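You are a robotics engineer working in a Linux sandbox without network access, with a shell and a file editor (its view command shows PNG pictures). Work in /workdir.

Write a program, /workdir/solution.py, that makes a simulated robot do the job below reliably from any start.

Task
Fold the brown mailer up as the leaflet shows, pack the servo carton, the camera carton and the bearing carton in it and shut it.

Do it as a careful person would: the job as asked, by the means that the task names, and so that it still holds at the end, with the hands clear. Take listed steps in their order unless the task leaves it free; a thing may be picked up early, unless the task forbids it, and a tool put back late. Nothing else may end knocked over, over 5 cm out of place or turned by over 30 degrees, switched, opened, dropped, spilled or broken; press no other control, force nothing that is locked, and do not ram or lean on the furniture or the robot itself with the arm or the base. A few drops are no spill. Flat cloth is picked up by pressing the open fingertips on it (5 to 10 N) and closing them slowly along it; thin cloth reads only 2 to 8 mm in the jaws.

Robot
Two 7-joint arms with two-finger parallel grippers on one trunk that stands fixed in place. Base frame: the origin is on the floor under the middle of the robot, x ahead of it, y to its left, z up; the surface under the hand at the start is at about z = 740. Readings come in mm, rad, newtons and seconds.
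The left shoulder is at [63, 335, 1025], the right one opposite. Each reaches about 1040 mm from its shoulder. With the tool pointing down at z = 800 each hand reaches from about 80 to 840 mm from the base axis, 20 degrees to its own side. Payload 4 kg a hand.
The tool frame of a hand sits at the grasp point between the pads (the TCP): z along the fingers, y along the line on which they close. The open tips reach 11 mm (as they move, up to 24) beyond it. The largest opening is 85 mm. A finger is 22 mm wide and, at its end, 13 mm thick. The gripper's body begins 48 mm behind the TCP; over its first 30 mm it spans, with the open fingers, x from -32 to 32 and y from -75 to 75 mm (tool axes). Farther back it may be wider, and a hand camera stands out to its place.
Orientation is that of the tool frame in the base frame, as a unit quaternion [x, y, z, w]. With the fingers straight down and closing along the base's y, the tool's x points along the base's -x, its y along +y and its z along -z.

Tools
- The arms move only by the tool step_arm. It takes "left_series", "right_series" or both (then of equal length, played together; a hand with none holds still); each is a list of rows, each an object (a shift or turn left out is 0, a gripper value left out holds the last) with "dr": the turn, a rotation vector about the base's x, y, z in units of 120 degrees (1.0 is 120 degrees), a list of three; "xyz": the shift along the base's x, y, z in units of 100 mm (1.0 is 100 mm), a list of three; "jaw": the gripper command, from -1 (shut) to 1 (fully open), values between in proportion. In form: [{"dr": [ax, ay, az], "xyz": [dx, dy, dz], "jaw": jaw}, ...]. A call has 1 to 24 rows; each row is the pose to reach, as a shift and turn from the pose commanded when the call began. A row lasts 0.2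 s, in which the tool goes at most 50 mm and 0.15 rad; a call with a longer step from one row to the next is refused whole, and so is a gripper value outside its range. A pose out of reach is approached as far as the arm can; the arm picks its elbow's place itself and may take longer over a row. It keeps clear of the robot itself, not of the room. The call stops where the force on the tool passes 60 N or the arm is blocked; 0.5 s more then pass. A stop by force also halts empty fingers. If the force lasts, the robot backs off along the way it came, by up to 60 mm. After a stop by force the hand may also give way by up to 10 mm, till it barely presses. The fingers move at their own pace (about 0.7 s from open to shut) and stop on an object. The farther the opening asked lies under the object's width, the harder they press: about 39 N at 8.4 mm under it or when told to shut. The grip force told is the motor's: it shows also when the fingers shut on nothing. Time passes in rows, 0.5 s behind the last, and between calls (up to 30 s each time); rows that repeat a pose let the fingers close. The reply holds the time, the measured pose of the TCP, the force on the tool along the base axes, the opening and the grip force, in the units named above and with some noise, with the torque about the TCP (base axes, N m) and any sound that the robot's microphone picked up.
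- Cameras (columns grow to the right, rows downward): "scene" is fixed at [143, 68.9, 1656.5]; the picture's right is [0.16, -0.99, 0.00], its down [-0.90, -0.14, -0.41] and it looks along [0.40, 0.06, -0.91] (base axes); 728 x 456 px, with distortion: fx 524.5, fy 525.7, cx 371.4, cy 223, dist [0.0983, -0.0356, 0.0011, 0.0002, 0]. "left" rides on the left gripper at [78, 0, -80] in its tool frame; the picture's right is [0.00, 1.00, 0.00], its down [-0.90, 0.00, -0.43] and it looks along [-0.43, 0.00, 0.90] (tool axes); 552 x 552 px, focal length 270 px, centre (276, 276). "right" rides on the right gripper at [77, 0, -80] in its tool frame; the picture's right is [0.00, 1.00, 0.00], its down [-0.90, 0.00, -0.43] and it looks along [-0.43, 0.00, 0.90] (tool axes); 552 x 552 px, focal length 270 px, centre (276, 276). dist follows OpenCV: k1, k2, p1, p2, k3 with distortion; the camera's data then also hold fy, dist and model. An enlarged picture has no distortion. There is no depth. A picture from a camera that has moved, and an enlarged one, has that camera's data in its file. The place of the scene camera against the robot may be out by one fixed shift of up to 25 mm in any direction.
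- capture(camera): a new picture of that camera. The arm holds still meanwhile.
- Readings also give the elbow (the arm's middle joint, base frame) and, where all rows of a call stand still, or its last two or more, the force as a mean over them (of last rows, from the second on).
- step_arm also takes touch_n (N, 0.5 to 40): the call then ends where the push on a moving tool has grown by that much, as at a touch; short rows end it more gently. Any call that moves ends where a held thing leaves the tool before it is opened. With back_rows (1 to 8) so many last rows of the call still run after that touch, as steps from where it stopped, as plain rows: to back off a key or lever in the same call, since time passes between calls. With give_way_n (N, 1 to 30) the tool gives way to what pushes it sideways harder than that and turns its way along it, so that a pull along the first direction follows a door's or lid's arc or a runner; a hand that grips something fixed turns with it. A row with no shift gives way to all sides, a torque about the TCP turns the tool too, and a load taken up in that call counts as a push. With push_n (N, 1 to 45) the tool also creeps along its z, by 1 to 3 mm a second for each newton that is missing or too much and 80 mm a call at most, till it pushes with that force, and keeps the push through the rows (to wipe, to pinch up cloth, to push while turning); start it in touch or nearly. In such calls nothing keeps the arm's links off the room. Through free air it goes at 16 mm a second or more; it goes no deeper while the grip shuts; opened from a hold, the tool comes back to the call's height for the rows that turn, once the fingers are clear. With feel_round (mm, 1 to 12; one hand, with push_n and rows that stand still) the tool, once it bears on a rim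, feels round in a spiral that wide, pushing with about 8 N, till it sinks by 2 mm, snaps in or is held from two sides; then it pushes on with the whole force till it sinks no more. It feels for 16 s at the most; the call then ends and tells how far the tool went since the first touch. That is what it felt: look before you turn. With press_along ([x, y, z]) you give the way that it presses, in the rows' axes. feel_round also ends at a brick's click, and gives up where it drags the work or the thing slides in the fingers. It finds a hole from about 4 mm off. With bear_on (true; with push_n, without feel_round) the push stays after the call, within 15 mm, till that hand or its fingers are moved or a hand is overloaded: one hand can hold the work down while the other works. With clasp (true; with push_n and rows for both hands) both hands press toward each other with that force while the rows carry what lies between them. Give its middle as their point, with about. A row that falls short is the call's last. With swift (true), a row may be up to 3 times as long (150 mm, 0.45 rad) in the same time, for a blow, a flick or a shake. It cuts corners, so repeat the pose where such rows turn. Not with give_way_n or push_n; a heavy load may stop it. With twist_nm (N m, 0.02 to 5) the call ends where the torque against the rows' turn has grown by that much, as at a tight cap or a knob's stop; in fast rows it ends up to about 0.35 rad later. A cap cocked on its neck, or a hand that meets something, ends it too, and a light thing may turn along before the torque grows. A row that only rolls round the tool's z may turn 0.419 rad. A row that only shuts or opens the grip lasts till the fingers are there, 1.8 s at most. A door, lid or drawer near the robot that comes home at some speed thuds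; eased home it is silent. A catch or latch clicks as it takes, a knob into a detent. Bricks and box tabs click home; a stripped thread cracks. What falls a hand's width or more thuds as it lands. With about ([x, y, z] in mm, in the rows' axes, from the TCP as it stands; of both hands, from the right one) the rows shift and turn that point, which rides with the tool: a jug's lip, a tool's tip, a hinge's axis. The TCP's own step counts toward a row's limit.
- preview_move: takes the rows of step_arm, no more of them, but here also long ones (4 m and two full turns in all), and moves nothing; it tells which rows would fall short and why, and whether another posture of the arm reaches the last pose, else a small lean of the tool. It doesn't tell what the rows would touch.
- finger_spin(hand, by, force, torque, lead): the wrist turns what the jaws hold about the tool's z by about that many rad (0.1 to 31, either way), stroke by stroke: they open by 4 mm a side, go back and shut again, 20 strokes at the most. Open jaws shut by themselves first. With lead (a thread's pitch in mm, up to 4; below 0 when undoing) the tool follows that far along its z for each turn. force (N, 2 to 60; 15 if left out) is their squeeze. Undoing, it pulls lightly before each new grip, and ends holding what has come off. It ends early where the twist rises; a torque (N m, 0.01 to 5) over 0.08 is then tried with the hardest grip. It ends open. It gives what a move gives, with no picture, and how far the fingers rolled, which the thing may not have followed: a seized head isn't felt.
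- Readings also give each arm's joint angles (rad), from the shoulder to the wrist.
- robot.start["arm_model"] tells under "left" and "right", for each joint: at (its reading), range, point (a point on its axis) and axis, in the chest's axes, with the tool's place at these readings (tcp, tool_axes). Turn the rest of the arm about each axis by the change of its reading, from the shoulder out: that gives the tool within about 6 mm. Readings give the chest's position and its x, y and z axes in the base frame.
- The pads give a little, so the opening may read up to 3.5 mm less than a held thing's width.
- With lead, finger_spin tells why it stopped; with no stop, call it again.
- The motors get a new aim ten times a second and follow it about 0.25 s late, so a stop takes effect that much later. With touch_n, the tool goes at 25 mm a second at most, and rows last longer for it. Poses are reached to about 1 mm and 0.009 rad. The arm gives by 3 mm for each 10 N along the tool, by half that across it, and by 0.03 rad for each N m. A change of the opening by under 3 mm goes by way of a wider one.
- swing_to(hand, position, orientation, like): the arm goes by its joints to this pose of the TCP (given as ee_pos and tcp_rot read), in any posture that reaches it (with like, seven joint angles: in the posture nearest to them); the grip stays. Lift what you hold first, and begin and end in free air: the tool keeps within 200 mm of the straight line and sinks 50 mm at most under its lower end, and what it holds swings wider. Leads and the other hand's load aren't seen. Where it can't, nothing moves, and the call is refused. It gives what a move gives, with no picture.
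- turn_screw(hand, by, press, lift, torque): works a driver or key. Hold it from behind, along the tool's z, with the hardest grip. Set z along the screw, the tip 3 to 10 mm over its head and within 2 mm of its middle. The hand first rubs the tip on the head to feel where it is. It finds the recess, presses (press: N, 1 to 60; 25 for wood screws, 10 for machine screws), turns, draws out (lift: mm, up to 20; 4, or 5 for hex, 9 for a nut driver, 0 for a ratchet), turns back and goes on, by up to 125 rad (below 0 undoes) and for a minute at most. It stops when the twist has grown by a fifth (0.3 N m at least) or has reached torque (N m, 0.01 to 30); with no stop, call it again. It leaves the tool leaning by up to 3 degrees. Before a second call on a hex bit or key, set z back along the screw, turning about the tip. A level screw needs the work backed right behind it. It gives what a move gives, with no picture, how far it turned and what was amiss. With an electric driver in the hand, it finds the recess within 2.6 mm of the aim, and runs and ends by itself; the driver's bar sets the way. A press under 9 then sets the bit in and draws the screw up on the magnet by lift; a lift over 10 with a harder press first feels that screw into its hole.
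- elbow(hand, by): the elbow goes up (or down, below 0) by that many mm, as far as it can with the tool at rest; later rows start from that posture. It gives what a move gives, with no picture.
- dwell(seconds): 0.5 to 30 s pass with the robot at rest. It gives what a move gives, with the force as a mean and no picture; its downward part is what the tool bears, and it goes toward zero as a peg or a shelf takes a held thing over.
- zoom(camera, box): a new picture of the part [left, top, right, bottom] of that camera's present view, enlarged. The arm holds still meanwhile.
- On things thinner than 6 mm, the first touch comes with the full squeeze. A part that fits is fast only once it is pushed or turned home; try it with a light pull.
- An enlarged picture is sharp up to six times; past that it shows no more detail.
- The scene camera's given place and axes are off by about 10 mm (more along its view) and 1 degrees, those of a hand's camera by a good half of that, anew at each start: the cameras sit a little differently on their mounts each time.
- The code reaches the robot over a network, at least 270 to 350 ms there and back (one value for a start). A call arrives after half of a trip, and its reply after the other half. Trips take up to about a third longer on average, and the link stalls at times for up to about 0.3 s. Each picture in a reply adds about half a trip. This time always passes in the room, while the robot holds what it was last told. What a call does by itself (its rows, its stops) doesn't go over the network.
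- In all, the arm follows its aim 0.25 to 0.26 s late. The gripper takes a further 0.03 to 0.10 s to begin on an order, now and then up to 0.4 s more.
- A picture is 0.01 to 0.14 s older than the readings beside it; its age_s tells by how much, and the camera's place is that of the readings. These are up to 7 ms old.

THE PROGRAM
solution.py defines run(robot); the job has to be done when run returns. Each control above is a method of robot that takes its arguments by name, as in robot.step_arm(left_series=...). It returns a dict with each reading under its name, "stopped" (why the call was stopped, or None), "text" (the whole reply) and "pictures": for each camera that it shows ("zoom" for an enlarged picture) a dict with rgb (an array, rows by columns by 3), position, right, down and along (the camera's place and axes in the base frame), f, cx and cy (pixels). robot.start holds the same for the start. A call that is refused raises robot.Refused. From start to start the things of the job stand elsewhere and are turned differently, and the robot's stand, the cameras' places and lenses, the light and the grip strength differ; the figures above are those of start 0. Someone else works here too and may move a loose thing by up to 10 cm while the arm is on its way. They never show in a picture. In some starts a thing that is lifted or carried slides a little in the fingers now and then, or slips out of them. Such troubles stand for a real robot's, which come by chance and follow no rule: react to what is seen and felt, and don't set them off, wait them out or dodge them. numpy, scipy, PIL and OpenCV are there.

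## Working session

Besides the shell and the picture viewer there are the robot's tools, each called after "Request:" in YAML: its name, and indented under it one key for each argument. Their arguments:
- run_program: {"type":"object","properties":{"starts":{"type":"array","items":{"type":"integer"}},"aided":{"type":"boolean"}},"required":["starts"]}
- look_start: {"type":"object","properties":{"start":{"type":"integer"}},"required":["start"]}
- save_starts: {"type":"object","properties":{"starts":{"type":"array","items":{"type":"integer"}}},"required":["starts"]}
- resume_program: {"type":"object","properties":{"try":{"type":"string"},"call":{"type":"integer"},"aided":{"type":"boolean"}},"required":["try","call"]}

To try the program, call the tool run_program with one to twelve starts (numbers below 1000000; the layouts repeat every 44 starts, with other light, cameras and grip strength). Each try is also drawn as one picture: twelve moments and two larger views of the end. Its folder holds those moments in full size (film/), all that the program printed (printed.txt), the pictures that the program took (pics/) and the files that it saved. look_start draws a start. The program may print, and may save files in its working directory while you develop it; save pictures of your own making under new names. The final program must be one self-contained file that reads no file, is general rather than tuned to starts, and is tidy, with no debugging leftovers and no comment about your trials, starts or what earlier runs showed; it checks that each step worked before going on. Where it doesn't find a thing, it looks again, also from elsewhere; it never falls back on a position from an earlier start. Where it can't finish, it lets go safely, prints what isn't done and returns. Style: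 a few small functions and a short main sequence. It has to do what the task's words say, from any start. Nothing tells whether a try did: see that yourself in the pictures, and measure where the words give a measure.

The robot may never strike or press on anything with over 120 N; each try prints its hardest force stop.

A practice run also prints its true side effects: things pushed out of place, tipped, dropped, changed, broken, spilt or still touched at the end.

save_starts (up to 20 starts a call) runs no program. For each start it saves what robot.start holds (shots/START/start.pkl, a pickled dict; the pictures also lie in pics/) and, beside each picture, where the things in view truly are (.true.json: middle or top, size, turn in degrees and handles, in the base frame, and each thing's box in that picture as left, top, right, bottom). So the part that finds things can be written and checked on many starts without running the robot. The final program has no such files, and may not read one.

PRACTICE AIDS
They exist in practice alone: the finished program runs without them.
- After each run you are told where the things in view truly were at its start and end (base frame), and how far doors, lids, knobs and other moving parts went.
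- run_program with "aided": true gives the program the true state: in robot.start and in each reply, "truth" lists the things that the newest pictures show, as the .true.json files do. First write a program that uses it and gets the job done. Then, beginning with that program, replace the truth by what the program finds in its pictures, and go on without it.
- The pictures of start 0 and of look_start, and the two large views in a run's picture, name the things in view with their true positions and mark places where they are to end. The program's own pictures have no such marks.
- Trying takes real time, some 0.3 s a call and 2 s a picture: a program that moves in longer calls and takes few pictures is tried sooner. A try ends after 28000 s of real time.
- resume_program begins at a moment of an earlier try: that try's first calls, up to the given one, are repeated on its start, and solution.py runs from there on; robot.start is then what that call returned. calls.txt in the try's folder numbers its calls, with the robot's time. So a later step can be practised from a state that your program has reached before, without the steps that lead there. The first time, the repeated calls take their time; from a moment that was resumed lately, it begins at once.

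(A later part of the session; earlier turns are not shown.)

```bash
cd /workdir; cat dev/src/e_look.py dev/src/f_cartons.py; cat dev/debug.py
```

```text
# ---------------------------------------------------------------- finding things

OVERLOOK = pose(60, 20, 250, 0, 25, gap=85)  # from here a hand sees into the mailer, over its upright lid
LOOKOUT = pose(110, 100, 150, 0, 35, -90)  # from here it sees the mailer's back and side
NEARBY = grid(range(-120, 121, 8), range(-120, 121, 8), range(-32, 33, 4))
ANYWHERE = grid(range(220, 660, 12), range(-100, 420, 12), range(-180, 180, 6))


def home(hand):
    return pose(370, 185 + 285 * hand.side, 280, gap=85)


def views_around(hand):
    """Pictures of the table from three sides."""
    s, views = hand.side, []
    for q in (pose(420, 130 + 110 * s, 150, 0, 25 * s, 180, 85), pose(430, 130 - 20 * s, 230, 0, 0, -90 * s, 85),
              pose(520, 130 + 150 * s, 260, -15, 0, 0, 85)):
        hand.travel(q)
        views.append(hand.view())
    hand.travel(home(hand))
    return views


def survey(rig):
    """Finds the blank, calibrates the cameras on it, and maps the mat."""
    rig.cameras = {name: Camera() for name in rig.cameras}
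    for hand in rig.hands:
        hand.swing(home(hand))
    views = [rig.view('scene'), *views_around(rig.left), *views_around(rig.right)]
    mailer = rig.mailer = Mailer(0, 0, 0)
    mailer.spot = search(views[0:1] + views[2::3], mailer, ANYWHERE)
    if fit(views, mailer, list(rig.cameras.values()), (24, 20, 14, 14, 8, 8, 4, 3, 3))[0] < .7:
        raise Failed('the blank is not found')
    learn_casts(views, mailer)
    rig.table = Table(*mat_seen(views, mailer))


def locate(rig, views, spot):
    """Takes the mailer's place from these views if they show it well near this spot."""
    trial = Mailer(*spot, rig.mailer.angles)
    trial.expected = rig.mailer.expected
    matched, doubt = fit(views, trial)
    if matched < .5 or doubt > 2.5:
        return False
    rig.mailer.spot, rig.mailer.angles = trial.spot, trial.angles
    return True


def look(rig, views):
    """Updates the mailer's place: from the first view if that will do, else by a search in all cameras."""
    if not locate(rig, views[:1], rig.mailer.spot):
        views = views + [rig.view(name) for name, camera in rig.cameras.items()
                         if camera not in [view.camera for view in views]]
        if not any(locate(rig, views, search(views, rig.mailer, spots))
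                   for spots in (rig.mailer.spot + NEARBY, ANYWHERE)):
            raise Failed('the mailer is not seen')


def approach(hand, q, height=0):
    """Brings the hand over a pose in the mailer's frame, and looks where the mailer is now."""
    rig, q = hand.rig, q + shift(z=max(height - q[2], 0))
    before = rig.mailer.spot
    hand.travel(hand.placed(q))
    view = hand.view()
    look(rig, [view])
    if not rig.mailer.near(before, 20, 6):
        raise Failed('the mailer has been moved')
    if not rig.mailer.near(before, 3, 1):
        hand.work(q)
    return view


def confirm(hand, crease, usual, least, steady=False):
    """Looks at a crease that has been folded; fails if it stands at less than the least angle.
    With steady, it also fails if the mailer has slid away from the folding finger."""
    rig, before = hand.rig, hand.rig.mailer.spot
    views = [hand.view(), rig.view('scene')]
    rig.mailer.expect({crease: usual}, 5)
    with contextlib.suppress(Failed):
        look(rig, views)
    rig.mailer.expect({crease: likeliest_angle(views, rig.mailer, rig.table, crease, usual)}, 5)
    look(rig, views)
    if rig.mailer.angles[crease] < least:
        raise Failed(f'the {crease} crease stands at {rig.mailer.angles[crease]:.0f} degrees')
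    if steady and not rig.mailer.near(before, 9, 5):
        raise Failed('the mailer has slid away')


def seek_carton(hand, name, views):
    """Updates a carton's place from these views, or else from further ones."""
    rig = hand.rig
    carton = find_carton(views, rig.mailer, name, rig.table.support > -30)
    for x, y in ((360, -100), (480, -200), (480, 100), (330, 200)):
        if carton is None:
            hand.travel(pose(x, y, 280, gap=85))
            carton = find_carton([hand.view()], rig.mailer, name, rig.table.support > -30)
    if carton is None:
        raise Failed(f'the {name} carton is not found')
    rig.cartons[name] = carton


# ---------------------------------------------------------------- handling the cartons

def direction_to(hand, spot):
    x, y = spot[:2] - shoulder(hand.side)[:2]
    return np.degrees(np.arctan2(y, x))


def grip_on(hand, name, any_side):
    """The easiest pose in which to grip a carton; its gap is the carton's width there."""
    def cost(option):
        quarter, lean = option
        off = wrap(yaw + 90 * quarter - direction_to(hand, vec(x, y)))
        return abs(off + 20) + lean + 4 * strain(hand.side, [grip(*option)], (0, 0, 0))

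    def grip(quarter, lean):
        return Frame(x, y, yaw + 90 * quarter).at(0, 0, height - 10.5, -lean, gap=(width, length)[quarter % 2])

    length, width, height = CARTONS[name]
    x, y, yaw = hand.rig.cartons[name].spot
    quarters = range(0, 4, 1 if any_side or length == width else 2)
    return grip(*min(itertools.product(quarters, (8, 16, 24, 32) if any_side else [14]), key=cost))


def is_packed(rig, name):
    return rig.mailer.angles['left outer'] > 80 and (abs(rig.mailer.local(rig.cartons[name].spot)) < (50, 85)).all()


def check_grip(hand, name):
    if abs(hand.reading('opening') - hand.taken_at[6]) > 4:
        raise Failed(f'the {name} carton is not in the fingers')


def pick(hand, name, any_side=False):
    """Takes a carton up, once it is seen to lie still from high up and from close above."""
    cartons, still = hand.rig.cartons, 0
    for _ in range(8):
        before = cartons[name].spot
        hand.travel(with_gap(grip_on(hand, name, any_side), 85) + shift(z=30 if still else 85))
        seek_carton(hand, name, [hand.view()])
        if is_packed(hand.rig, name):
            raise Failed(f'the {name} carton has fallen into the mailer')
        still = still + 1 if cartons[name].near(before, 12, 360) else 0
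        if still == 2:
            break
    else:
        raise Failed(f'the {name} carton does not stay in its place')
    grip = grip_on(hand, name, any_side)
    hand.travel(with_gap(grip, grip[6] + 18) + shift(z=25))
    hand.move(with_gap(grip, grip[6] + 18), mm=10)
    hand.taken_at = grip
    hand.move(with_gap(grip, grip[6] - 10), rest=3)
    hand.rise(grip[2] + 40)
    check_grip(hand, name)


def set_down(hand, q):
    """Lowers the held carton to this pose and lets go of it."""
    width = hand.reading('opening')
    hand.move(with_gap(q, width - 10) + shift(z=10), mm=20)
    hand.move(with_gap(q, width - 10), mm=4)
    hand.taken_at = None
    hand.move(with_gap(q, width + 5), rest=2, sync=False)
    hand.rise(36)


def park(hand, name, spot):
    pick(hand, name, any_side=True)
    z, lean = hand.taken_at[2] + .5, np.hypot(*hand.taken_at[3:5])
    q = Frame(*spot[:2], direction_to(hand, spot) - 15).at(0, 0, z, -lean, gap=hand.aim[6])
    hand.travel(q + shift(z=40))
    check_grip(hand, name)
    set_down(hand, q)
    hand.rise(90)
    hand.rig.cartons[name] = Frame(*spot)


def make_room(rig):
    """Moves the cartons that lie where the mailer is to go."""
    hand, table = rig.right, rig.table
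    for _ in range(5):
        go_home(hand)
        views = [hand.view()]
        for name in CARTONS:
            seek_carton(hand, name, views)
        ways = [way_between(table, *ends) for ends in ((rig.mailer.spot, table.back_place),
                                                       (table.back_place, table.sides_place))]
        moves = parking(table, rig.cartons, np.vstack(ways))
        if not moves:
            return
        for name, spot in moves.items():
            park(hand, name, spot)
    raise Failed('the cartons stay in the way')


def find_packed(hand, name):
    """A carton's place in the mailer's frame."""
    rig, view = hand.rig, approach(hand, OVERLOOK)
    floor = patches([place([(-40, -70, 0), (40, -70, 0), (40, 70, 0), (-40, 70, 0)], rig.mailer.spot)])
    carton = find_carton([view], rig.mailer, name, floor)
    if carton is None:
        rig.cartons[name] = Frame(*hand.placed(pose(-20, 250, 0))[:3])
        raise Failed(f'the {name} carton is not in the mailer')
    rig.cartons[name] = carton
    return rig.mailer.local(carton.spot)


def put_in(hand, name, x, y, z):
    """Sets a carton down in the mailer's middle, where the fingers have room to let go."""
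    rig, mailer = hand.rig, hand.rig.mailer
    retire(hand.other)
    if not is_packed(rig, name):
        if hand.aim[2] > 200:
            hand.travel(hand.placed(pose(-20, 250, 240, gap=85)))
        easier_place = parking(rig.table, rig.cartons, [mailer.spot]).get(name)
        if easier_place is not None:
            park(hand, name, easier_place)
        pick(hand, name)
        held = hand.aim[6]
        hand.travel(hand.placed(pose(-20, 220, hand.aim[2], -14, gap=held)))
        check_grip(hand, name)
        approach(hand, pose(-15, hand.side * y, 85, -14, gap=held))
        check_grip(hand, name)
        hand.move(mailer.at(min(x, 8), y, 60, -14, gap=held), mm=20)
        set_down(hand, mailer.at(x, y, hand.taken_at[2] + z, -14))
        hand.move(mailer.at(-15, 0, 100, -14, gap=hand.aim[6]))
    find_packed(hand, name)


def slide_aside(hand, name, side, offset, lean):
    """Pushes a packed carton along the floor till it lies near a side wall, which the wing must still pass."""
    def finger(y, z):
        return mailer.at(x + offset, side * y, z, lean)

    mailer, half = hand.rig.mailer, CARTONS[name][1] / 2
    x, y = mailer.local(hand.rig.cartons[name].spot)
    for _ in range(3):
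        if side * y + half > 65:
            return
        start, end = side * y - half - 21, 56 - 2 * half
        hand.travel(mailer.at(-15, side * start, 100, lean), 240)
        hand.move(finger(start, 30), rest=1)
        hand.move(finger(start, 9), finger(end, 9), mm=8, rest=1)
        hand.move(finger(end - 3, 9), finger(end - 3, 30), mailer.at(-15, 0, 100, lean))
        x, y = find_packed(hand, name)
    raise Failed(f'the {name} carton does not slide aside')




# ================================================================ DEBUG
import pickle, base64, zlib, time
np.set_printoptions(precision=1, suppress=True, linewidth=200)
class D: n = 0; truth = {}; cur = []; rig = None; states = {}
def log(*a):
    with open('log.txt', 'a') as f: print('#%d' % D.n, *a, file=f)
_call = Rig.call
def call(self, tool, **kw):
    D.n += 1
    r = _call(self, tool, **kw)
    for t in r.get('truth') or []: D.truth[t['name']] = t | {'n': D.n}
    if r.get('stopped') and 'held thing' not in r['stopped']: log('STOP', r['stopped'][:100], *[local(h) for h in self.hands])
    elif r.get('stopped'): log('held-stop')
    if 'left_ee_pos' in r and tool != 'capture':
        with open('trace.pk', 'ab') as f: pickle.dump((D.n, tool, kw, {k: r[k] for k in r if k.startswith(('left_', 'right_', 'stopped'))}), f)
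        with open('joints.txt', 'a') as f: print('#%d' % D.n, tool[:5], *['%s %s e%d' % (local(h), np.degrees(h.reading('joint angles')).round().astype(int), h.reading('elbow')[2] - 1025) for h in self.hands], sep=' | ', file=f)
    for l in r['text'].split('\n'):
        if 'heard' in l: log('HEARD', l[:100])
    return r
Rig.call = call
def local(h):
    m = h.rig.mailer; q = h.measured(); return '%s F%s' % (place([(*(q[:2] - m.spot[:2]), q[2])], (0, 0, -m.spot[2]))[0].round().astype(int), h.force().round().astype(int))
def tname(c):
    c = {'front': 'front wall', 'back': 'back wall', 'tuck': 'tuck flap'}.get(c, c)
    return 'brown mailer ' + c.replace('wing', 'lid wing').replace('outer', 'outer wall').replace('inner', 'inner wall').replace('ridge', 'wall top')
def short(c): return ''.join(w[0] for w in c.split()).upper() + ('' if ' ' in c else c[1])
def tspot():
    t = D.truth.get('brown mailer')
    return None if t is None else vec(*t['centre'][:2], wrap(t['yaw'] + 90))
def angles(rig):
    out = []
    for c in CREASES:
        t = D.truth.get(tname(c)); e = rig.mailer.angles[c]
        if t and D.n - t['n'] < 4 and (abs(t['now']) > 2.5 or abs(e) > 2.5): out.append('%s %.0f/%.0f' % (short(c), t['now'], e))
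    return ' '.join(out)
_fit = fit
def fit(views, mailer, *a):
    q = _fit(views, mailer, *a); t = tspot()
    log('  fit', len(views), 'm %.2f d %.1f' % q, mailer.spot, '' if t is None else 'err %s %s' % (wrap(mailer.spot - t), '' if D.n - D.truth['brown mailer']['n'] < 3 else 'old'))
    return q
_confirm = confirm
def confirm(hand, crease, *a, **k):
    try: _confirm(hand, crease, *a, **k)
    finally: log(' confirm', crease, '%.0f' % hand.rig.mailer.angles[crease], '|', angles(hand.rig))
_find = find_carton
def find_carton(views, mailer, name, within):
    c = _find(views, mailer, name, within); t = D.truth.get(name + ' carton')
    log('  carton', name, c and c.spot, 'err', c and t and np.r_[c.spot[:2] - t['centre'][:2], wrap(c.spot[2] - t['yaw'], 90 if name == 'camera' else 180)],
        t and tspot() is not None and ('in', place([(*(t['centre'][:2] - tspot()[:2]), t['centre'][2] - 740)], (0, 0, -tspot()[2]))[0], t.get('tilt')))
    return c
def state(rig):
    return dict(cams={k: (c.error, c.cast) for k, c in rig.cameras.items()}, m=(rig.mailer.spot, dict(rig.mailer.angles), dict(rig.mailer.expected)),
                cartons={k: c.spot for k, c in rig.cartons.items()}, table=rig.table and dict(vars(rig.table)),
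                station=rig.station, hands=[(h.bearing, h.post, h.aim) for h in rig.hands])
def restore(rig, s):
    for k, (e, c) in s['cams'].items(): rig.cameras[k].error, rig.cameras[k].cast = e, c
    rig.mailer.spot, rig.mailer.angles, rig.mailer.expected = s['m']
    rig.cartons = {k: Frame(*v) for k, v in s['cartons'].items()}
    rig.table = Table.__new__(Table); vars(rig.table).update(s['table'])
    rig.station = s.get('station')
    for h, v in zip(rig.hands, s['hands']): h.bearing, h.post, h.aim = v
_steps = list_steps
def list_steps(rig):
    D.rig = rig; steps = _steps(rig); D.steps = steps
    if RESUME: D.n = RESUME[0]; restore(rig, pickle.loads(zlib.decompress(base64.b64decode(RESUME[1]))))
    D.k = FIRST
    return steps[FIRST:LAST]
_attempt = attempt
def attempt(rig, step, arguments, *a):
    log('STEP', D.k, step.__name__, *[getattr(a, 'name', a) for a in arguments if a is not rig], 't=%.0f' % rig.reply['clock'], time.strftime('%H:%M:%S'))
    if D.k: open('state%02d.pk' % D.k, 'wb').write(zlib.compress(pickle.dumps((D.n, state(rig)))))
    D.k += 1
    _attempt(rig, step, arguments, *a)
    if step is survey: log('places', rig.table.back_place, rig.table.sides_place, *[c.error for c in rig.cameras.values()])
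_back = back_off
def back_off(rig):
    import sys
    log('FAILED', str(sys.exc_info()[1])[:150], *[local(h) for h in rig.hands], *[np.degrees(h.reading('joint angles')).round() for h in rig.hands])
    D.fails = getattr(D, 'fails', 0) + 1
    if D.fails > MAXFAIL:
        rig.view('scene'); log('angles', angles(rig)); raise StopIteration
    _back(rig)
_run = run
def run(robot):
    try: _run(robot)
    except StopIteration: print('debug stop')
    log('END t=%.0f' % D.rig.reply['clock'], time.strftime('%H:%M:%S'))
_work = Hand.work
def work(self, *way, **k):
    _work(self, *way, **k)
    e = wrap(self.measured() - self.placed(way[-1]))[:6]
    if self.is_free() and abs(e).max() > 8: log('SHORT', self.name, e.round(), self.joints().round())
Hand.work = work
```

```bash
cd /workdir; cat dev/src/b_vision.py; cat dev/o11.py; cat dev/ed.py; cat dev/lg; cat dev/J
```

```text
# ---------------------------------------------------------------- seeing

CARD, MAT = 1, -1


class Camera:
    """What is learnt about a camera: the shift and turn of its mount, the shift of its arm's
    readings, and its colour cast."""
    DOUBT = [4, 4, 8, .5, .5, .5, 1.5, 1.5, 1.5]

    def __init__(self):
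        self.error, self.cast = np.zeros(9), 0.0


class View:
    """A picture, with its pixels sorted into brown card, blue mat and all else."""

    def __init__(self, picture, camera):
        self.picture, self.camera = picture, camera
        self.axes = np.array([picture['right'], picture['down'], picture['along']])
        self.rgb = cv2.GaussianBlur(np.float32(picture['rgb']), (0, 0), .7) + 4
        self.warmth = self.rgb[..., 0] - self.rgb[..., 2]
        self.sort_pixels()

    def sort_pixels(self):
        red, green, blue = np.moveaxis(np.log(self.rgb), 2, 0)
        self.tint, self.greenness = red - blue - self.camera.cast, green - (red + blue) / 2
        plain = (abs(self.greenness - .04) < .12) & (self.rgb.max(2) > 30)
        warm = self.tint > np.where(self.rgb[..., 0] > 250, .1, .2)
        self.kind = np.float32(CARD * (plain & warm & (self.tint < 1.2))
                               + MAT * (plain & (self.tint < -.1) & (self.tint > -.8)))

    def local(self, points):
        mount, twist, arm = self.camera.error.reshape(3, 3)
        return (points + (TABLE + arm - self.picture['position'])) @ (turn(twist) @ self.axes).T + mount

    def project(self, points):
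        picture, local = self.picture, self.local(points)
        x, y = np.moveaxis(local[..., :2] / np.maximum(local[..., 2:], 10), -1, 0)
        if 'dist' in picture:
            k1, k2, p1, p2, k3 = picture['dist']
            r2 = np.minimum(x * x + y * y, 1.5)
            gain = 1 + r2 * (k1 + r2 * (k2 + r2 * k3))
            x, y = (x * gain + 2 * p1 * x * y + p2 * (r2 + 2 * x * x),
                    y * gain + 2 * p2 * x * y + p1 * (r2 + 2 * y * y))
        return np.stack([picture['cx'] + picture['f'] * x,
                         picture['cy'] + picture.get('fy', picture['f']) * y], -1) - .5

    def ground(self):
        """Where the line of sight through each pixel meets the table."""
        picture, (rows, columns) = self.picture, np.indices(self.kind.shape)
        rays = np.dstack([columns - picture['cx'], rows - picture['cy'], 0 * rows + picture['f']]) @ self.axes
        eye = picture['position'] - TABLE
        return eye - rays * eye[2] / np.minimum(rays[..., 2:], -1)

    def cover(self, outlines):
        """The pixels that these outlines fill."""
        mask = np.zeros(self.kind.shape, np.uint8)
        for outline in outlines:
            if self.local(outline)[:, 2].min() > 10:
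                cv2.fillPoly(mask, [np.int32(self.project(outline) * 16)], 1, shift=4)
        return mask


def read(image, pixels, smooth=False):
    """The image's values at rows of pixels; 0 outside it."""
    return cv2.remap(image, np.float32(pixels), None, cv2.INTER_LINEAR if smooth else cv2.INTER_NEAREST)


def search(views, mailer, spots):
    """Of these places, the one where most of the mailer's edges have card inside and mat outside."""
    inner, outer, scores = mailer.rim(-10)[::6], mailer.rim(14)[::6], []
    for some in np.array_split(spots, len(spots) // 4000 + 1):
        pairs = [read(view.kind, view.project(place(inner, some)))
                 - read(view.kind, view.project(place(outer, some))) for view in views]
        scores.append((np.hstack(pairs) == CARD - MAT).sum(1))
    return spots[np.hstack(scores).argmax()]


def match_edges(view, mailer, reach):
    """Looks for the step from card to mat near each point of the mailer's expected silhouette.
    Gives the points found, the way out at each, where the step lies that way and how sure it is,
    and the share of the points in sight that were found."""
    points, beside, above = (place(mailer.rim(*by), mailer.spot) for by in ((0, 0), (1, 0), (0, 1)))
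    pixels = view.project(points)
    tangent = view.project(points + np.cross(above - points, beside - points)) - pixels
    way = tangent[:, ::-1] * (1, -1) / (np.linalg.norm(tangent, axis=1, keepdims=True) + 1e-9)
    mask = np.float32(view.cover(mailer.outlines()))
    way *= np.diff(read(mask, pixels[:, None] + vec(3, -3)[:, None] * way[:, None]))
    line = pixels[:, None] + np.arange(-reach - 3, reach + 4)[:, None] * way[:, None]
    kind, warmth = (np.lib.stride_tricks.sliding_window_view(values, 7, 1)
                    for values in (read(view.kind, line), read(view.warmth, line, True)))
    step = (kind[..., 0] == CARD) & (kind[..., 6] == MAT)
    strength = step * (warmth[..., :3].sum(2) - warmth[..., 4:].sum(2))
    best = (strength * np.exp(-np.linspace(-1, 1, 2 * reach + 1) ** 2 / 2)).argmax(1)
    found = np.flatnonzero(strength.max(1) > 40)
    profile = warmth[found, best[found]]
    card_share = ((profile - profile[:, 6:]) / (profile[:, :1] - profile[:, 6:])).clip(0, 1)
    thickness = abs(((view.project(above) - pixels) * way).sum(1))[found]
    offset = best[found] - reach - 3.5 + card_share.sum(1) - thickness
    noise = np.hypot(.5, .5 * view.picture['f'] / view.local(points[found])[:, 2])
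    in_sight = way.any(1) & (kind[:, reach, [0, 6]] != 0).all(1)
    return found, way[found], (pixels[found] * way[found]).sum(1) + offset, noise, in_sight.sum()


def fit(views, mailer, cameras=(), reaches=(14, 14, 8, 8, 4, 3, 3)):
    """Moves and bends the mailer, and corrects these cameras, till its edges match the views.
    Gives the share of the visible edges that match, and how far off its place may be."""
    def put(values):
        mailer.spot = values[:3]
        mailer.angles = dict(zip(CREASES, values[3:]))
        for camera, error in zip(cameras, values[3 + len(CREASES):].reshape(-1, 9)):
            camera.error = error

    def misses(values):
        put(values)
        points = place(mailer.rim(), mailer.spot)
        return np.hstack([((view.project(points[found]) * way).sum(1) - seen) / noise
                          for view, (found, way, seen, noise, _) in zip(views, matches)])

    usual, leeway = np.transpose(list(mailer.expected.values()))
    errors = [camera.error for camera in cameras]
    values = np.hstack([mailer.spot, list(mailer.angles.values()), *errors])
    expected = np.hstack([mailer.spot, usual, *errors])
    doubt = np.hstack([5, 5, 2, leeway, Camera.DOUBT * len(cameras)])
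    for reach in reaches:
        matches = [match_edges(view, mailer, reach) for view in views]
        miss = misses(values)
        slopes = np.stack([(misses(values + nudge) - miss) / .01 for nudge in .01 * np.eye(len(values))], 1)
        weighted = slopes.T / (1 + (3 * miss / reach) ** 2)
        spread = np.linalg.inv(weighted @ slopes + np.diag(doubt ** -2))
        values = values - spread @ (weighted @ miss + (values - expected) / doubt ** 2)
        put(values)
    matched = (abs(miss) < 2.5).sum() / max(sum(match[4] for match in matches), 30)
    return matched, np.sqrt(np.diag(spread)[:3] @ (1, 1, 4))


def likeliest_angle(views, mailer, table, crease, usual):
    """The angle of this crease at which the mailer covers the most card and the least mat, on the table."""
    def evidence(view):
        square = np.ones((7, 7), np.uint8)
        on_table = read(table.support, cells(view.ground())) > 15
        return cv2.erode(view.kind, square).clip(0, 1) * on_table + cv2.dilate(view.kind, square).clip(-1, 0)

    def overlap(angle):
        outlines = Mailer(*mailer.spot, mailer.angles | {crease: angle}).outlines()
        return sum((image * view.cover(outlines)).sum() for view, image in zip(views, images)) - 5 * abs(angle - usual)

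    images = list(map(evidence, views))
    return max(range(usual % 5, usual + 15, 5), key=overlap)


def learn_casts(views, mailer):
    """Sets each camera's colour cast from the tints of the blank and of the mat around it."""
    inner, outer = (place(mailer.rim(out), mailer.spot) for out in (-10, 14))
    for camera in {view.camera for view in views}:
        tints = np.hstack([read(view.tint, view.project(np.stack([inner, outer])))
                           for view in views if view.camera is camera])
        card, mat = tints[:, (tints[0] > .1) & (tints[1] < .1) & (tints[1] != 0)]
        if len(mat) > 30:
            camera.cast += (np.median(card) + 2 * np.median(mat)) / 3
    for view in views:
        view.sort_pixels()


# ---------------------------------------------------------------- the table and the cartons

CELL = 5
MAP_X, MAP_Y = np.arange(100, 950, CELL), np.arange(-450, 700, CELL)
MAP = grid(MAP_X, MAP_Y, [0]).reshape(len(MAP_X), len(MAP_Y), 3)
CARTONS = {'camera': (46, 46, 16), 'bearing': (50, 36, 16), 'servo': (56, 42, 21)}


def cells(points):
    return (points[..., 1::-1] - (MAP_Y[0], MAP_X[0])) / CELL


def patches(outlines):
    """The map's cells under these outlines."""
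    mask = np.zeros(MAP.shape[:2], np.uint8)
    for outline in outlines:
        cv2.fillPoly(mask, [np.int32(cells(outline).round())], 1)
    return mask


def filled(mask, size):
    """The mask with its holes and bays of less than so many cells filled."""
    return cv2.morphologyEx(np.uint8(mask), cv2.MORPH_CLOSE, np.ones((size, size), np.uint8))


def depth_in(mask):
    """How far each cell lies inside the mask; below 0 outside it."""
    inside, outside = (cv2.distanceTransform(np.uint8(part), cv2.DIST_L2, 5) for part in (mask > 0, mask == 0))
    return (inside - outside) * CELL


def distance_to(spot):
    return np.linalg.norm(MAP[..., :2] - spot[:2], axis=2)


def mat_seen(views, mailer):
    """The cells where the mat is bare or lies under the mailer, and the mat's front edge."""
    square = np.ones((5, 5), np.uint8)
    bare = np.max([cv2.morphologyEx(np.uint8(read(view.kind, view.project(MAP)) == MAT), cv2.MORPH_OPEN, square)
                   for view in views], 0)
    _, parts = cv2.connectedComponents(filled(bare | patches(mailer.outlines()), 5))
    mat = parts == parts.flat[distance_to(mailer.spot).argmin()]
    front = MAP_X[((mat & bare).sum(1) > 30).argmax()]
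    return mat & (MAP[..., 0] >= front), front


def carton_pixels(view, mailer, name):
    """1 where the view shows this carton's colour, 0.5 for white, -1 for the mat, the mailer and
    the other cartons, and a little less than 0 for all else."""
    tint, greenness, red = view.tint, view.greenness, view.rgb[..., 0]
    on_mailer = (cv2.dilate(view.cover(mailer.outlines()), np.ones((5, 5))) > 0) & (view.kind == CARD)
    bright = red > min(1.3 * np.median(red[view.kind == MAT]), 250)
    colours = {'camera': (greenness > .14) & (tint < -.15),
               'bearing': (abs(greenness - .15) < .3) & (tint > np.where(bright, .25, .7)) & ~on_mailer,
               'servo': (greenness < -.14) & (tint < .1)}
    other = (view.kind == MAT) | on_mailer | np.any(list(colours.values()), 0)
    floor = place(grid(range(-40, 41, 5), range(-70, 71, 5), [0]), mailer.spot)
    floor_tint = np.median(read(tint, view.project(floor[None])))
    print_on_mailer = on_mailer & (abs(tint - floor_tint) > .15) & (floor_tint > .2)
    return np.float32(np.select([view.rgb.max(2) < 35, colours[name], print_on_mailer, other, bright],
                                [-.01, 1, -.1, -1, .5], -.1))


def carton_corners(name):
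    length, width, height = CARTONS[name]
    return grid((-length / 2, length / 2), (-width / 2, width / 2), (0, height))


def find_carton(views, mailer, name, within):
    """The place of a carton whose middle lies in these cells of the map, or None."""
    images = [carton_pixels(view, mailer, name) for view in views]
    tops = np.array([read(image, view.project(MAP + (0, 0, CARTONS[name][2])))
                     for view, image in zip(views, images)])
    seen = np.maximum((tops != 0).sum(0), 1)
    colour, ground = (np.float32((tops == value).sum(0) / seen) for value in (1, -1))
    middle, large = (cv2.boxFilter(3 * colour - .5 * ground, -1, (n, n), normalize=False) for n in (15, 23))
    island = (cv2.blur(colour, (7, 7)) - (large - middle) / 304 - .4) * within
    if island.max() < .15:
        return None

    def overlap(spot):
        total = 0
        for view, image in zip(views, images):
            corners = view.project(place(carton_corners(name), spot)) * 2
            (left, top), (right, bottom) = np.int32(corners.min(0) - 2), np.int32(corners.max(0) + 3)
            if max(right - left, bottom - top) < 600:
                mask = np.zeros((bottom - top, right - left), np.uint8)
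                cv2.fillConvexPoly(mask, cv2.convexHull(np.int32((corners - (left, top)) * 16)), 1, shift=4)
                part = cv2.warpAffine(image, np.float32([[2, 0, -left], [0, 2, -top]]), mask.shape[::-1])
                total += (part * mask).sum()
        return total

    spot = MAP.reshape(-1, 3)[island.argmax()]
    spot = max(spot + grid((-8, 0, 8), (-8, 0, 8), range(0, 180, 15)), key=overlap)
    for size in (4, 3, 2, 1.5, 1, .5):
        spot = max(spot + size * grid((0, -1, 1), (0, -1, 1), (0, -1.5, 1.5)), key=overlap)
    return Frame(*spot)


import pickle,glob,re,sys,numpy as np
rows=[]
for d in sorted(sum([glob.glob('/workdir/runs/%s*'%a) for a in sys.argv[1:]],[])):
    try: L=open(d+'/log.txt').read().split('\n'); f=open(d+'/trace.pk','rb')
    except: continue
    T={}
    while True:
        try: r=pickle.load(f); T[r[0]]=r
        except EOFError: break
    J={int(l.split()[0][1:]):l for l in open(d+'/joints.txt')}
    for l in L:
        m=re.match(r'#(\d+)  confirm (front|tuck|left inner|right inner) (-?\d+)',l)
        if not m or int(m.group(3))>45: continue
        n=int(m.group(1))
        ks=[k for k in range(n-8,n) if k in T and T[k][1]=='step_arm' and any(len(v)>=20 for kk,v in T[k][2].items() if 'series' in kk)]
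        if not ks: continue
        k=ks[0]; h='left' if 'left_series' in T[k][2] else 'right'; o='right' if h=='left' else 'left'
        p=max(j for j in T if j<k); R=T[p][3]
        F=np.array(R.get(h+'_mean force') or R[h+'_wrist_force']); G=np.array(R[o+'_wrist_force'])
        print(d[-11:],m.group(2)[-5:],m.group(3),'SPIKE' if T[k][3].get('stopped') else '     ','push %.0f bear %.0f'%(np.hypot(*F[:2]),F[2]),'hold',G.round(),re.sub(r' +',' ',' '.join(re.findall(r'\| (\[.*?\]) F',J[p]))))
def sub(f,a,b,n=1):
    p='/workdir/dev/src/'+f; s=open(p).read(); assert s.count(a)>=1,(f,a); open(p,'w').write(s.replace(a,b) if n==0 else s.replace(a,b,n))
def cut(f,a,b,new):
    p='/workdir/dev/src/'+f; s=open(p).read(); i=s.index(a); j=s.index(b,i) if b else len(s); open(p,'w').write(s[:i]+new+s[j:])
#!/bin/bash
# lg RUNPREFIX [regex]
for d in $(ls -d /workdir/runs/$1* | sort -V); do echo "== $(basename $d)"; cut -c1-${W:-190} $d/log.txt | grep -E "${2:-.}"; done; date +%H:%M
#!/bin/bash
awk -F'#' -v a=$2 -v b=$3 '{split($2,x," "); if (x[1]>=a && x[1]<=b) print}' /workdir/runs/$1/joints.txt | if [ -z "$4" ]; then sed -E 's/\[ *-?[0-9]+( +-?[0-9]+){6} *\] e-?[0-9]+//g'; else cat; fi | sed -E 's/ +/ /g; s/\[ /[/g; s/step_ \| //' | cut -c1-190
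```

```bash
cd /workdir; python3 dev/o11.py 066 067; ls runs | tail -30; cat dev/sim.py | head -80
```

```text
/066_start0 front 25       push 14 bear 7 hold [ 1.  2. 23.] [33 18 1] [-121 -29 0]
/066_start0 tuck 29       push 16 bear 4 hold [-4. -4. 23.] [274 12 0] [ 7 -8 1]
/066_start0 inner 23       push 17 bear 9 hold [-2.  2. 33.] [-3 16 2] [ -25 -224 0]
/066_start0 inner 28       push 16 bear 8 hold [-5. -8. 32.] [-24 224 0] [ -1 -13 2]
066_start10 front 0       push 14 bear 3 hold [-1.  3. 24.] [29 19 0] [-128 -31 -6]
066_start10 front 0       push 18 bear 2 hold [-2.  1. 23.] [29 20 1] [-129 -31 -6]
066_start10 front 26       push 14 bear 7 hold [ 1.  3. 24.] [30 21 1] [-122 -29 -1]
066_start10 tuck 28 SPIKE push 15 bear 4 hold [-3. -6. 24.] [277 13 -1] [ 5 -9 1]
066_start10 inner 24       push 16 bear 9 hold [-2.  3. 33.] [-4 14 1] [ -24 -222 -1]
066_start10 inner 24       push 16 bear 5 hold [-4. -8. 33.] [-22 223 -1] [ 0 -16 2]
066_start13 front 24       push 15 bear 8 hold [-0.  3. 23.] [32 16 1] [-121 -28 -1]
066_start13 tuck 29       push 14 bear 4 hold [-4. -4. 25.] [274 12 -1] [ 7 -9 1]
066_start13 inner 27       push 17 bear 10 hold [-2.  2. 33.] [-4 13 1] [ -23 -223 -1]
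066_start13 inner 22       push 16 bear 7 hold [-4. -8. 32.] [-24 222 -1] [ -1 -15 1]
066_start14 front 24       push 14 bear 7 hold [ 1. -0. 23.] [33 23 0] [-119 -31 -2]
066_start14 tuck 31       push 15 bear 2 hold [-4. -6. 24.] [275 11 -1] [ 4 -7 0]
066_start14 inner 24       push 17 bear 10 hold [-2.  3. 32.] [-2 15 1] [ -24 -223 -1]
066_start14 inner 27       push 16 bear 7 hold [-6. -8. 33.] [-24 222 -1] [ -1 -17 1]
066_start15 front 27       push 14 bear 8 hold [-2.  4. 24.] [30 18 2] [-122 -32 -1]
066_start15 tuck 30       push 15 bear 4 hold [-5. -3. 24.] [275 11 1] [ 3 -8 0]
066_start15 inner 24       push 17 bear 10 hold [-2.  2. 33.] [-3 16 3] [ -23 -224 -2]
066_start15 inner 28       push 16 bear 9 hold [-4. -8. 34.] [-24 221 1] [ -3 -16 1]
066_start25 front 23 SPIKE push 15 bear 1 hold [-1.  3. 23.] [32 21 0] [-123 -28 -3]
066_start25 tuck 27 SPIKE push 16 bear 3 hold [-3. -6. 24.] [278 10 0] [ 5 -9 0]
066_start25 inner 27       push 16 bear 9 hold [-1.  3. 35.] [-3 14 2] [ -23 -222 -1]
066_start25 inner 25       push 17 bear 9 hold [-5. -7. 33.] [-22 224 0] [ 0 -15 1]
066_start27 front 28       push 15 bear 1 hold [-1.  0. 23.] [31 18 2] [-122 -31 -4]
066_start27 tuck 30       push 14 bear 3 hold [-4. -4. 24.] [277 13 0] [ 4 -8 1]
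066_start27 inner 26       push 14 bear 8 hold [-2.  3. 34.] [-4 16 2] [ -25 -221 -1]
066_start27 inner 28       push 17 bear 6 hold [-3. -8. 32.] [-24 224 0] [ 1 -16 1]
066_start29 front 25       push 14 bear 8 hold [-3. -4. 23.] [-124 30 0] [ 27 -19 1]
066_start29 tuck 1 SPIKE push 16 bear 4 hold [-4. -4. 24.] [273 11 0] [ 5 -10 1]
066_start29 tuck 29       push 13 bear 2 hold [-4. -4. 24.] [273 13 0] [ 3 -7 1]
066_start29 inner 21       push 17 bear 9 hold [-2.  2. 34.] [-1 15 2] [ -26 -223 -1]
066_start29 inner 28       push 15 bear 11 hold [-5. -9. 34.] [-23 224 0] [ -2 -18 2]
066_start31 front 25       push 15 bear 8 hold [-0. -3. 25.] [-121 30 1] [ 30 -18 1]
066_start31 tuck 30       push 16 bear 4 hold [-6. -5. 24.] [278 12 1] [ 2 -10 0]
066_start31 inner 23       push 14 bear 8 hold [-3.  3. 33.] [-3 15 3] [ -24 -223 -1]
066_start31 inner 31       push 17 bear 9 hold [-5. -8. 32.] [-24 224 1] [ -3 -12 2]
066_start36 front 25       push 14 bear 8 hold [ 2. -3. 23.] [-117 33 -1] [ 34 -18 0]
066_start36 tuck 30       push 14 bear 3 hold [-4. -4. 24.] [276 13 -1] [ 4 -8 0]
066_start36 inner 27       push 14 bear 9 hold [-2.  2. 32.] [-2 15 1] [ -23 -222 -1]
066_start36 inner 25       push 16 bear 6 hold [-4. -9. 34.] [-23 225 -1] [ 0 -15 1]
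066_start38 front 24       push 15 bear 7 hold [ 2. -2. 23.] [-116 30 0] [ 35 -19 1]
066_start38 tuck 25 SPIKE push 15 bear 4 hold [-4. -4. 23.] [276 12 0] [ 4 -7 0]
066_start38 inner 29       push 14 bear 8 hold [-3.  2. 32.] [-1 16 2] [ -24 -222 -1]
066_start38 inner 31       push 19 bear 9 hold [-5. -8. 33.] [-24 224 0] [ -3 -13 2]
066_start66 front 27       push 13 bear 8 hold [-3. -4. 23.] [-125 31 -1] [ 33 -19 0]
066_start66 tuck 28       push 14 bear 5 hold [-4. -3. 23.] [273 12 -1] [ 4 -8 -1]
066_start66 inner 23       push 15 bear 11 hold [-2.  3. 34.] [-2 15 2] [ -23 -222 -2]
066_start66 inner 31       push 15 bear 9 hold [-4. -9. 34.] [-23 225 0] [ -2 -15 0]
067_start10 front 0       push 15 bear 0 hold [-3.  2. 35.] [30 21 0] [-127 -29 -4]
067_start10 front 25       push 14 bear 7 hold [-2.  2. 32.] [29 20 1] [-122 -28 -1]
067_start10 tuck 32       push 15 bear 3 hold [-6. -8. 34.] [279 9 0] [ 5 -9 0]
067_start13 front 25       push 16 bear 8 hold [-1. -6. 33.] [-123 31 -1] [ 31 -17 0]
067_start13 tuck 29       push 15 bear 1 hold [-6. -7. 35.] [275 10 -1] [ 5 -9 0]
067_start15 front 27       push 16 bear 9 hold [-3.  4. 34.] [31 17 1] [-122 -32 -1]
067_start15 tuck 28       push 15 bear 2 hold [-6. -4. 34.] [273 13 0] [ 5 -5 -1]
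067_start22 front 27       push 16 bear 10 hold [-3. -6. 34.] [-125 31 -2] [ 30 -16 0]
067_start22 tuck 30       push 17 bear 1 hold [-7. -5. 35.] [276 13 -1] [ 5 -8 1]
067_start25 front 27       push 16 bear 5 hold [-2.  2. 33.] [31 20 -2] [-122 -29 -4]
067_start25 tuck 30       push 16 bear 1 hold [-6. -9. 35.] [278 11 0] [ 4 -9 -1]
067_start29 front 28       push 17 bear 10 hold [-3. -8. 32.] [-124 30 -1] [ 28 -19 1]
067_start29 tuck 30       push 14 bear 3 hold [-6. -6. 34.] [274 9 -1] [ 4 -9 1]
067_start36 front 26       push 15 bear 6 hold [-3.  4. 34.] [29 20 -1] [-122 -29 0]
067_start36 tuck 31       push 16 bear 2 hold [-6. -6. 32.] [277 13 -1] [ 4 -7 0]
067_start37 front 30       push 15 bear 2 hold [ 1.  2. 32.] [31 22 0] [-120 -32 -5]
067_start37 tuck 32       push 16 bear 3 hold [-7. -8. 33.] [276 12 -1] [ 4 -8 1]
067_start38 front 1 SPIKE push 15 bear 8 hold [-3. -5. 32.] [-118 30 0] [ 33 -19 0]
067_start38 front 27       push 14 bear 9 hold [-2. -5. 32.] [-118 29 0] [ 32 -18 0]
067_start38 tuck 32       push 14 bear 1 hold [-7. -6. 33.] [277 13 0] [ 5 -9 0]
067_start43 front 29       push 15 bear 4 hold [-2.  4. 32.] [31 18 -6] [-122 -29 -4]
067_start43 tuck 28       push 16 bear 3 hold [-6. -8. 34.] [274 10 0] [ 5 -8 -7]
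067_start54 front 1       push 16 bear 0 hold [-4.  2. 35.] [32 18 2] [-127 -30 -5]
067_start54 front 1 SPIKE push 15 bear 1 hold [-1.  2. 33.] [31 20 1] [-129 -29 -4]
067_start54 front 28       push 14 bear 5 hold [-1.  1. 34.] [30 20 1] [-122 -29 -1]
067_start54 tuck 31       push 14 bear 3 hold [-6. -7. 34.] [275 11 0] [ 5 -8 1]
067_start69 front 1 SPIKE push 16 bear 7 hold [-2.  3. 32.] [31 19 1] [-123 -30 -2]
067_start69 front 27       push 16 bear 6 hold [-1.  3. 34.] [30 19 1] [-123 -30 -1]
067_start69 tuck 30       push 16 bear 3 hold [-5. -7. 32.] [278 9 0] [ 4 -9 0]
065_start38
065_start43
065_start5
065_start6
065_start66
065_start8
066_start0
066_start10
066_start13
066_start14
066_start15
066_start25
066_start27
066_start29
066_start31
066_start36
066_start38
066_start66
067_start10
067_start13
067_start15
067_start22
067_start25
067_start29
067_start36
067_start37
067_start38
067_start43
067_start54
067_start69
"""Kinematic dry run of the program on all layouts: joint margins and arm-to-arm distance per step."""
import sys,glob,os,pickle,json,multiprocessing as mp
os.environ['OMP_NUM_THREADS']='1'; os.environ['OPENBLAS_NUM_THREADS']='1'
sys.path.insert(0,'/workdir/dev'); os.chdir('/workdir')
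import kin
exec(''.join(open(f).read() for f in sorted(glob.glob('dev/src/*.py'))))
cv2.setNumThreads(1)
ARMS={n:kin.Arm(n) for n in SIDE}
def spheres(name,q):
    x,T,P,A=ARMS[name].fk(q); z=T[:,2]; out=[]
    for a,b,r,n in ((P[1],P[3],65,8),(P[3],P[5],58,7),(P[5],x-z*167,50,4),(x-z*167,x-z*75,42,3)):
        out+=[np.r_[a+(b-a)*u,r] for u in np.linspace(0,1,n)]
    out+=[np.r_[x+T@v,r] for v,r in (((75,0,-90),25),((0,0,-25),20),((0,0,10),13))]
    return np.array(out)
def apart(ql,qr):
    a,b=spheres('left',ql),spheres('right',qr); d=np.linalg.norm(a[:,None,:3]-b[None,:,:3],axis=2)-a[:,None,3]-b[None,:,3]
    return d[:22,:22].min(),d.min()
def solve(arm,x,T,like):
    best=None
    for d7 in (0,):
        q=np.array(like,float); q[6]=np.clip(q[6]+d7,-3,3); q=arm.line(q,x,T,n=8); q=(q+np.pi)%(2*np.pi)-np.pi
        for _ in range(8):
            J=arm.jac(q)[2]; N=np.eye(7)-np.linalg.pinv(J)@J; q=arm.step(q+.5*N@(like-q),x,T,it=2)
        c=np.linalg.norm(q-like)+10*(abs(q)>arm.rng[:,1]).any()+np.linalg.norm(arm.fk(q)[0]-x)
        if best is None or c<best[0]: best=c,q
    return best[1]
class Fake:
    class Refused(Exception): pass
    def __init__(s,start):
        s.q={n:np.array(start[n+'_joint angles']) for n in SIDE}; s.gap={n:85 for n in SIDE}; s.rec={}; s.key='start'; s.t=0; s.trace=[]
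        s.start=dict(start)|s.reply()
    def reply(s):
        r={'stopped':None,'text':'click','clock':s.t}
        for n in SIDE:
            x,T,P,_=ARMS[n].fk(s.q[n]); r|={n+'_ee_pos':list(x),n+'_tcp_rot':list(Rotation.from_matrix(T).as_quat()),n+'_wrist_force':[0,0,0],n+'_opening':s.gap[n]+(10 if getattr(s,'rig',None) and getattr(s.rig,n).taken_at is not None else 0),n+'_joint angles':list(s.q[n]),n+'_elbow':list(P[3])}
        return r
    def note(s,n,short):
        q=np.degrees(s.q[n]); m=np.minimum(q-np.degrees(ARMS[n].rng[:,0]),np.degrees(ARMS[n].rng[:,1])-q); P=ARMS[n].fk(s.q[n])[2]
        vals={'j%d'%(i+1):m[i] for i in range(7)}|{'sing':q[5],'elbow':P[3][2]-740,'short':-short}
        vals['arms'],vals['hands']=apart(s.q['left'],s.q['right'])
        r=s.rec.setdefault(s.key,{})
        for k,v in vals.items():
            k=k if k in('arms','hands') else n[0].upper()+k; r[k]=min(r.get(k,1e9),v)
        s.trace.append((s.key,n,q.round().astype(int),round(vals['arms'])))
    def step_arm(s,left_series=None,right_series=None,**o):
        for n,series in (('left',left_series),('right',right_series)):
            if not series: continue
            arm=ARMS[n]; x0,T0,_,_=arm.fk(s.q[n])
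            for row in series:
                x=x0+100*np.array(row.get('xyz',(0,0,0))); T=kin.rod(np.radians(120)*np.array(row.get('dr',(0,0,0))))@T0; q=s.q[n]
                for sub in (1,):
                    q=arm.line(q,x,T,n=1 if abs(q[5])>.6 else 3,it=2)
                    over=np.maximum(q-(arm.rng[:,1]-.35),0)+np.minimum(q-(arm.rng[:,0]+.35),0); over[3]=0
                    if over.any():
                        J=arm.jac(q)[2]; q=arm.step(q-.5*(np.eye(7)-np.linalg.pinv(J)@J)@over,x,T,it=2)
                s.q[n]=q; s.note(n,np.linalg.norm(arm.fk(q)[0]-x)); s.t+=.2
                if 'jaw' in row: s.gap[n]=(row['jaw']+1)*42.5
        s.t+=.9; return s.reply()
    def swing_to(s,hand,position,orientation,like=None):
        q=solve(ARMS[hand],np.array(position),Rotation.from_quat(orientation).as_matrix(),np.array(like)); q0=s.q[hand]
        dev=max(np.linalg.norm(ARMS[hand].fk(q0+u*(q-q0))[0]-(ARMS[hand].fk(q0)[0]*(1-u)+u*np.array(position))) for u in np.linspace(0,1,7))
        r=s.rec.setdefault(s.key,{}); r['swing']=min(r.get('swing',0),-dev); r['like']=min(r.get('like',0),-np.degrees(abs(q-like).max())); s.trace.append((s.key,hand,'SWING',round(dev),np.degrees(q0).round(),np.degrees(q).round(),np.round(position)))
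        s.q[hand]=q; s.note(hand,0); s.t+=3; return s.reply()
    def elbow(s,hand,by):
        arm=ARMS[hand]; q=s.q[hand]; x,T,P,_=arm.fk(q); z=P[3][2]+by
        for _ in range(30):
            e=z-arm.fk(q)[2][3][2]
            if abs(e)<3: break
            n=np.linalg.svd(arm.jac(q)[2])[2][-1]; g=(arm.fk(q+1e-3*n)[2][3][2]-arm.fk(q)[2][3][2])/1e-3
            q=arm.step(q+n*np.clip(e/g,-.1,.1),x,T,it=2)
        s.q[hand]=q; s.note(hand,0); s.trace.append((s.key,hand,'ELBOW',round(by),np.degrees(q).round())); s.t+=2; return s.reply()
    def dwell(s,seconds): s.t+=seconds; return s.reply()
def layouts():
    if not os.path.exists('dev/layouts.pk'):
        from v1 import start
        out=[]
        for n in range(44):
            s,T=start(n); M=T['brown mailer']; cams={k:Camera() for k in s['pictures']}
            views=[View(p,cams[k]) for k,p in s['pictures'].items()]
            m=Mailer(*M['centre'][:2],wrap(M['yaw']+90)); fit(views,m,list(cams.values()),(24,20,14,14,8,8,4,3,3)); learn_casts(views,m)
```

```bash
cd /workdir; W=260 dev/lg 067 'STOP|FAILED' ; W=260 dev/lg 066 'STOP|FAILED'; cat runs/067_start38/printed.txt; grep -n "" runs/067_start38/calls.txt | sed -n 40,75p | cut -c1-220
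```

```text
== 067_start10
#101 FAILED the front crease stands at 0 degrees [18 22  2] F[0 0 0] [-152  -29   32] F[0 0 0] [ -19.   64.  -73.  130.   79.   61. -107.] [ 38.  68. -76.  98.  70.  74.  52.]
== 067_start13
== 067_start15
#55 FAILED the servo carton is not in the fingers [221 290 280] F[0 0 0] [-254 -122   51] F[1 1 0] [ -77.   51. -110.  102.   48.   98.  146.] [-16.  73. -85.  96.  81.  80. 107.]
#135 STOP stopped in row 3 (right hand): the force on the tool passed its limit at 60 N (the readings are from [276  12   0] F[-1  0  0] [ 4 -7  3] F[1 1 1]
== 067_start22
== 067_start25
== 067_start29
== 067_start36
== 067_start37
== 067_start38
#78 STOP stopped in row 3 (right hand): the force on the tool passed its limit at 60 N (the readings are from [-115   30    0] F[0 0 1] [ 36 -19   3] F[0 1 1]
#84 FAILED the front crease stands at 1 degrees [-160   30   33] F[ 0  0 -1] [ 21 -17   2] F[0 1 0] [  2.  68. -83. 120.  74.  74.  46.] [ 14.  74. -69.  74.  69.  74. -67.]
== 067_start43
== 067_start54
#100 FAILED the front crease stands at 1 degrees [16 19  4] F[0 0 0] [-152  -28   29] F[0 0 1] [ -19.   64.  -73.  129.   79.   61. -107.] [ 39.  64. -70.  98.  66.  69.  55.]
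#126 STOP stopped in row 5 (left hand): the force on the tool passed its limit at 60 N (the readings are from  [31 20  1] F[ 0  0 -2] [-122  -29    3] F[0 0 1]
#132 FAILED the front crease stands at 1 degrees [15 18  3] F[0 1 3] [-153  -32   29] F[ 0  0 -1] [ -18.   64.  -73.  130.   79.   61. -108.] [ 39.  64. -69.  98.  65.  68.  55.]
== 067_start69
#96 STOP stopped in row 3 (left hand): the force on the tool passed its limit at 60 N (the readings are from  [32 18  3] F[-2  1 11] [-122  -31    0] F[ 0 -1 -1]
#102 FAILED the front crease stands at 1 degrees [23 19  3] F[-2  1  6] [-161  -25   30] F[1 0 0] [  -8.   64.  -71.  123.   76.   61. -113.] [ 32.  65. -76. 111.  70.  69.  49.]
20:10
== 066_start0
#563 FAILED the lid crease stands at 51 degrees [-17  95  59] F[ 2  3 30] [  92 -107  150] F[ 0  0 -1] [ -52.   61.  -74.  114.   57.   48. -146.] [  2.  72. -74.  52.  39.  66.  53.]
== 066_start10
#94 STOP stopped in row 5 (left hand): the force on the tool passed its limit at 60 N (the readings are from  [30 18  2] F[0 1 4] [-135  -31   29] F[0 1 0]
#94 FAILED the front crease stands at 0 degrees [15 19  2] F[0 1 4] [-150  -31   29] F[0 1 0] [ -18.   64.  -73.  130.   79.   62. -109.] [ 39.  64. -70.  98.  66.  69.  54.]
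#124 STOP stopped in row 6 (left hand): the force on the tool passed its limit at 60 N (the readings are from  [37 19  1] F[-1  0  4] [-135  -30   29] F[0 0 0]
#124 FAILED the front crease stands at 0 degrees [22 20  1] F[-1  0  4] [-150  -29   29] F[0 0 0] [ -19.   65.  -73.  129.   78.   62. -105.] [ 39.  64. -69.  98.  65.  68.  55.]
#204 STOP stopped in row 3 (right hand): the force on the tool passed its limit at 60 N (the readings are from [278  14  -1] F[0 1 0] [ 5 -7  2] F[ 0 -1  2]
== 066_start13
#320 FAILED the mailer has been moved [-39  18  19] F[-4  5 35] [ -43 -217  150] F[0 0 0] [-29.  64. -72. 116.  74.  48.  87.] [-31.  69. -81.  89.  34.  58. 151.]
#337 FAILED the mailer is not seen [-56 345 279] F[ 0  0 -1] [-53 -35 100] F[0 0 0] [ -75.   55. -114.  102.   50.  103.  142.] [ 20.  67. -74.  68.  63.  85.  21.]
#350 FAILED the mailer is not seen [-57 346 280] F[ 1  0 -1] [-52 -34  99] F[1 0 0] [ -75.   55. -114.  101.   50.  103.  142.] [ 20.  65. -70.  67.  60.  83.  21.]
#363 FAILED the mailer is not seen [-57 344 280] F[ 0 -1 -1] [-52 -36  97] F[ 0 -1 -1] [ -75.   55. -114.  101.   50.  103.  142.] [ 20.  65. -70.  68.  59.  83.  22.]
== 066_start14
== 066_start15
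#351 FAILED the mailer has been moved [-38  17  22] F[-7  4 33] [ -38 -219  150] F[0 0 0] [-30.  64. -72. 116.  72.  48.  91.] [-33.  68. -82.  93.  35.  55. 147.]
#368 FAILED the mailer is not seen [-70 338 280] F[ 0  0 -1] [-53 -36  99] F[0 0 0] [ -75.   54. -113.  102.   50.  101.  142.] [ 20.  67. -74.  68.  63.  85.  16.]
#381 FAILED the mailer is not seen [-70 339 280] F[0 1 0] [-53 -36  98] F[0 0 0] [ -76.   55. -113.  102.   50.  101.  142.] [ 21.  64. -69.  69.  59.  81.  18.]
#394 FAILED the mailer is not seen [-71 339 280] F[ 0  0 -1] [-53 -36 102] F[0 0 1] [ -76.   55. -113.  102.   50.  101.  142.] [ 21.  64. -69.  68.  58.  82.  19.]
== 066_start25
#78 STOP stopped in row 3 (left hand): the force on the tool passed its limit at 60 N (the readings are from  [32 21  2] F[-1  1  4] [-121  -28    0] F[0 0 0]
#151 STOP stopped in row 2 (right hand): the force on the tool passed its limit at 60 N (the readings are from [277  11   0] F[0 0 2] [ 6 -8  2] F[-1 -1  5]
== 066_start27
== 066_start29
#120 STOP stopped in row 5 (right hand): the force on the tool passed its limit at 60 N (the readings are from [271  13   5] F[-1  1  0] [ 5 -9  2] F[ 0 -1  3]
#125 FAILED the tuck crease stands at 1 degrees [298   5  27] F[0 0 0] [12 -9  1] F[-4 -4 23] [ -2.  77. -66.  41.  63.  85. 140.] [ 23.  83. -84.  71.  82.  87.  93.]
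== 066_start31
#39 FAILED the servo carton is not in the fingers [-171  430  279] F[ 0  0 -1] [  98 -164   49] F[0 0 0] [ -78.   52. -110.  102.   48.   98.  145.] [-24.  75. -92. 115.  83.  82. 114.]
== 066_start36
== 066_start38
#134 STOP stopped in row 3 (right hand): the force on the tool passed its limit at 60 N (the readings are from [275  12   0] F[ 0 -1  2] [ 4 -7  1] F[-1  0  0]
== 066_start66
#564 FAILED the lid crease stands at 52 degrees [-17  93  60] F[ 1  2 29] [  92 -109  150] F[1 0 0] [ -43.   52.  -67.  121.   54.   37. -156.] [ -5.  70. -76.  61.  38.  65.  55.]
20:10
raise_front: the front crease stands at 1 degrees
The mailer is folded, packed and shut.
40:40 97.0 s step_arm
41:41 98.8 s step_arm
42:42 100.1 s step_arm
43:43 101.5 s step_arm
44:44 103.0 s step_arm
45:45 104.2 s step_arm
46:46 105.7 s step_arm
47:47 107.4 s step_arm
48:48 107.7 s capture
49:49 109.5 s step_arm
50:50 109.8 s capture
51:51 111.4 s step_arm
52:52 112.8 s step_arm
53:53 114.5 s step_arm
54:54 115.7 s step_arm
55:55 117.2 s step_arm
56:56 118.4 s step_arm
57:57 119.9 s step_arm
58:58 121.3 s step_arm
59:59 122.6 s step_arm
60:60 124.1 s step_arm
61:61 125.3 s step_arm
62:62 127.8 s step_arm
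63:63 128.2 s capture
64:64 137.4 s swing_to
65:65 139.7 s step_arm
66:66 140.0 s capture
67:67 142.0 s step_arm
68:68 143.4 s step_arm
69:69 145.6 s step_arm
70:70 149.4 s step_arm
71:71 151.7 s swing_to
72:72 152.0 s capture
73:73 154.2 s step_arm
74:74 156.1 s step_arm
75:75 158.4 s step_arm
```

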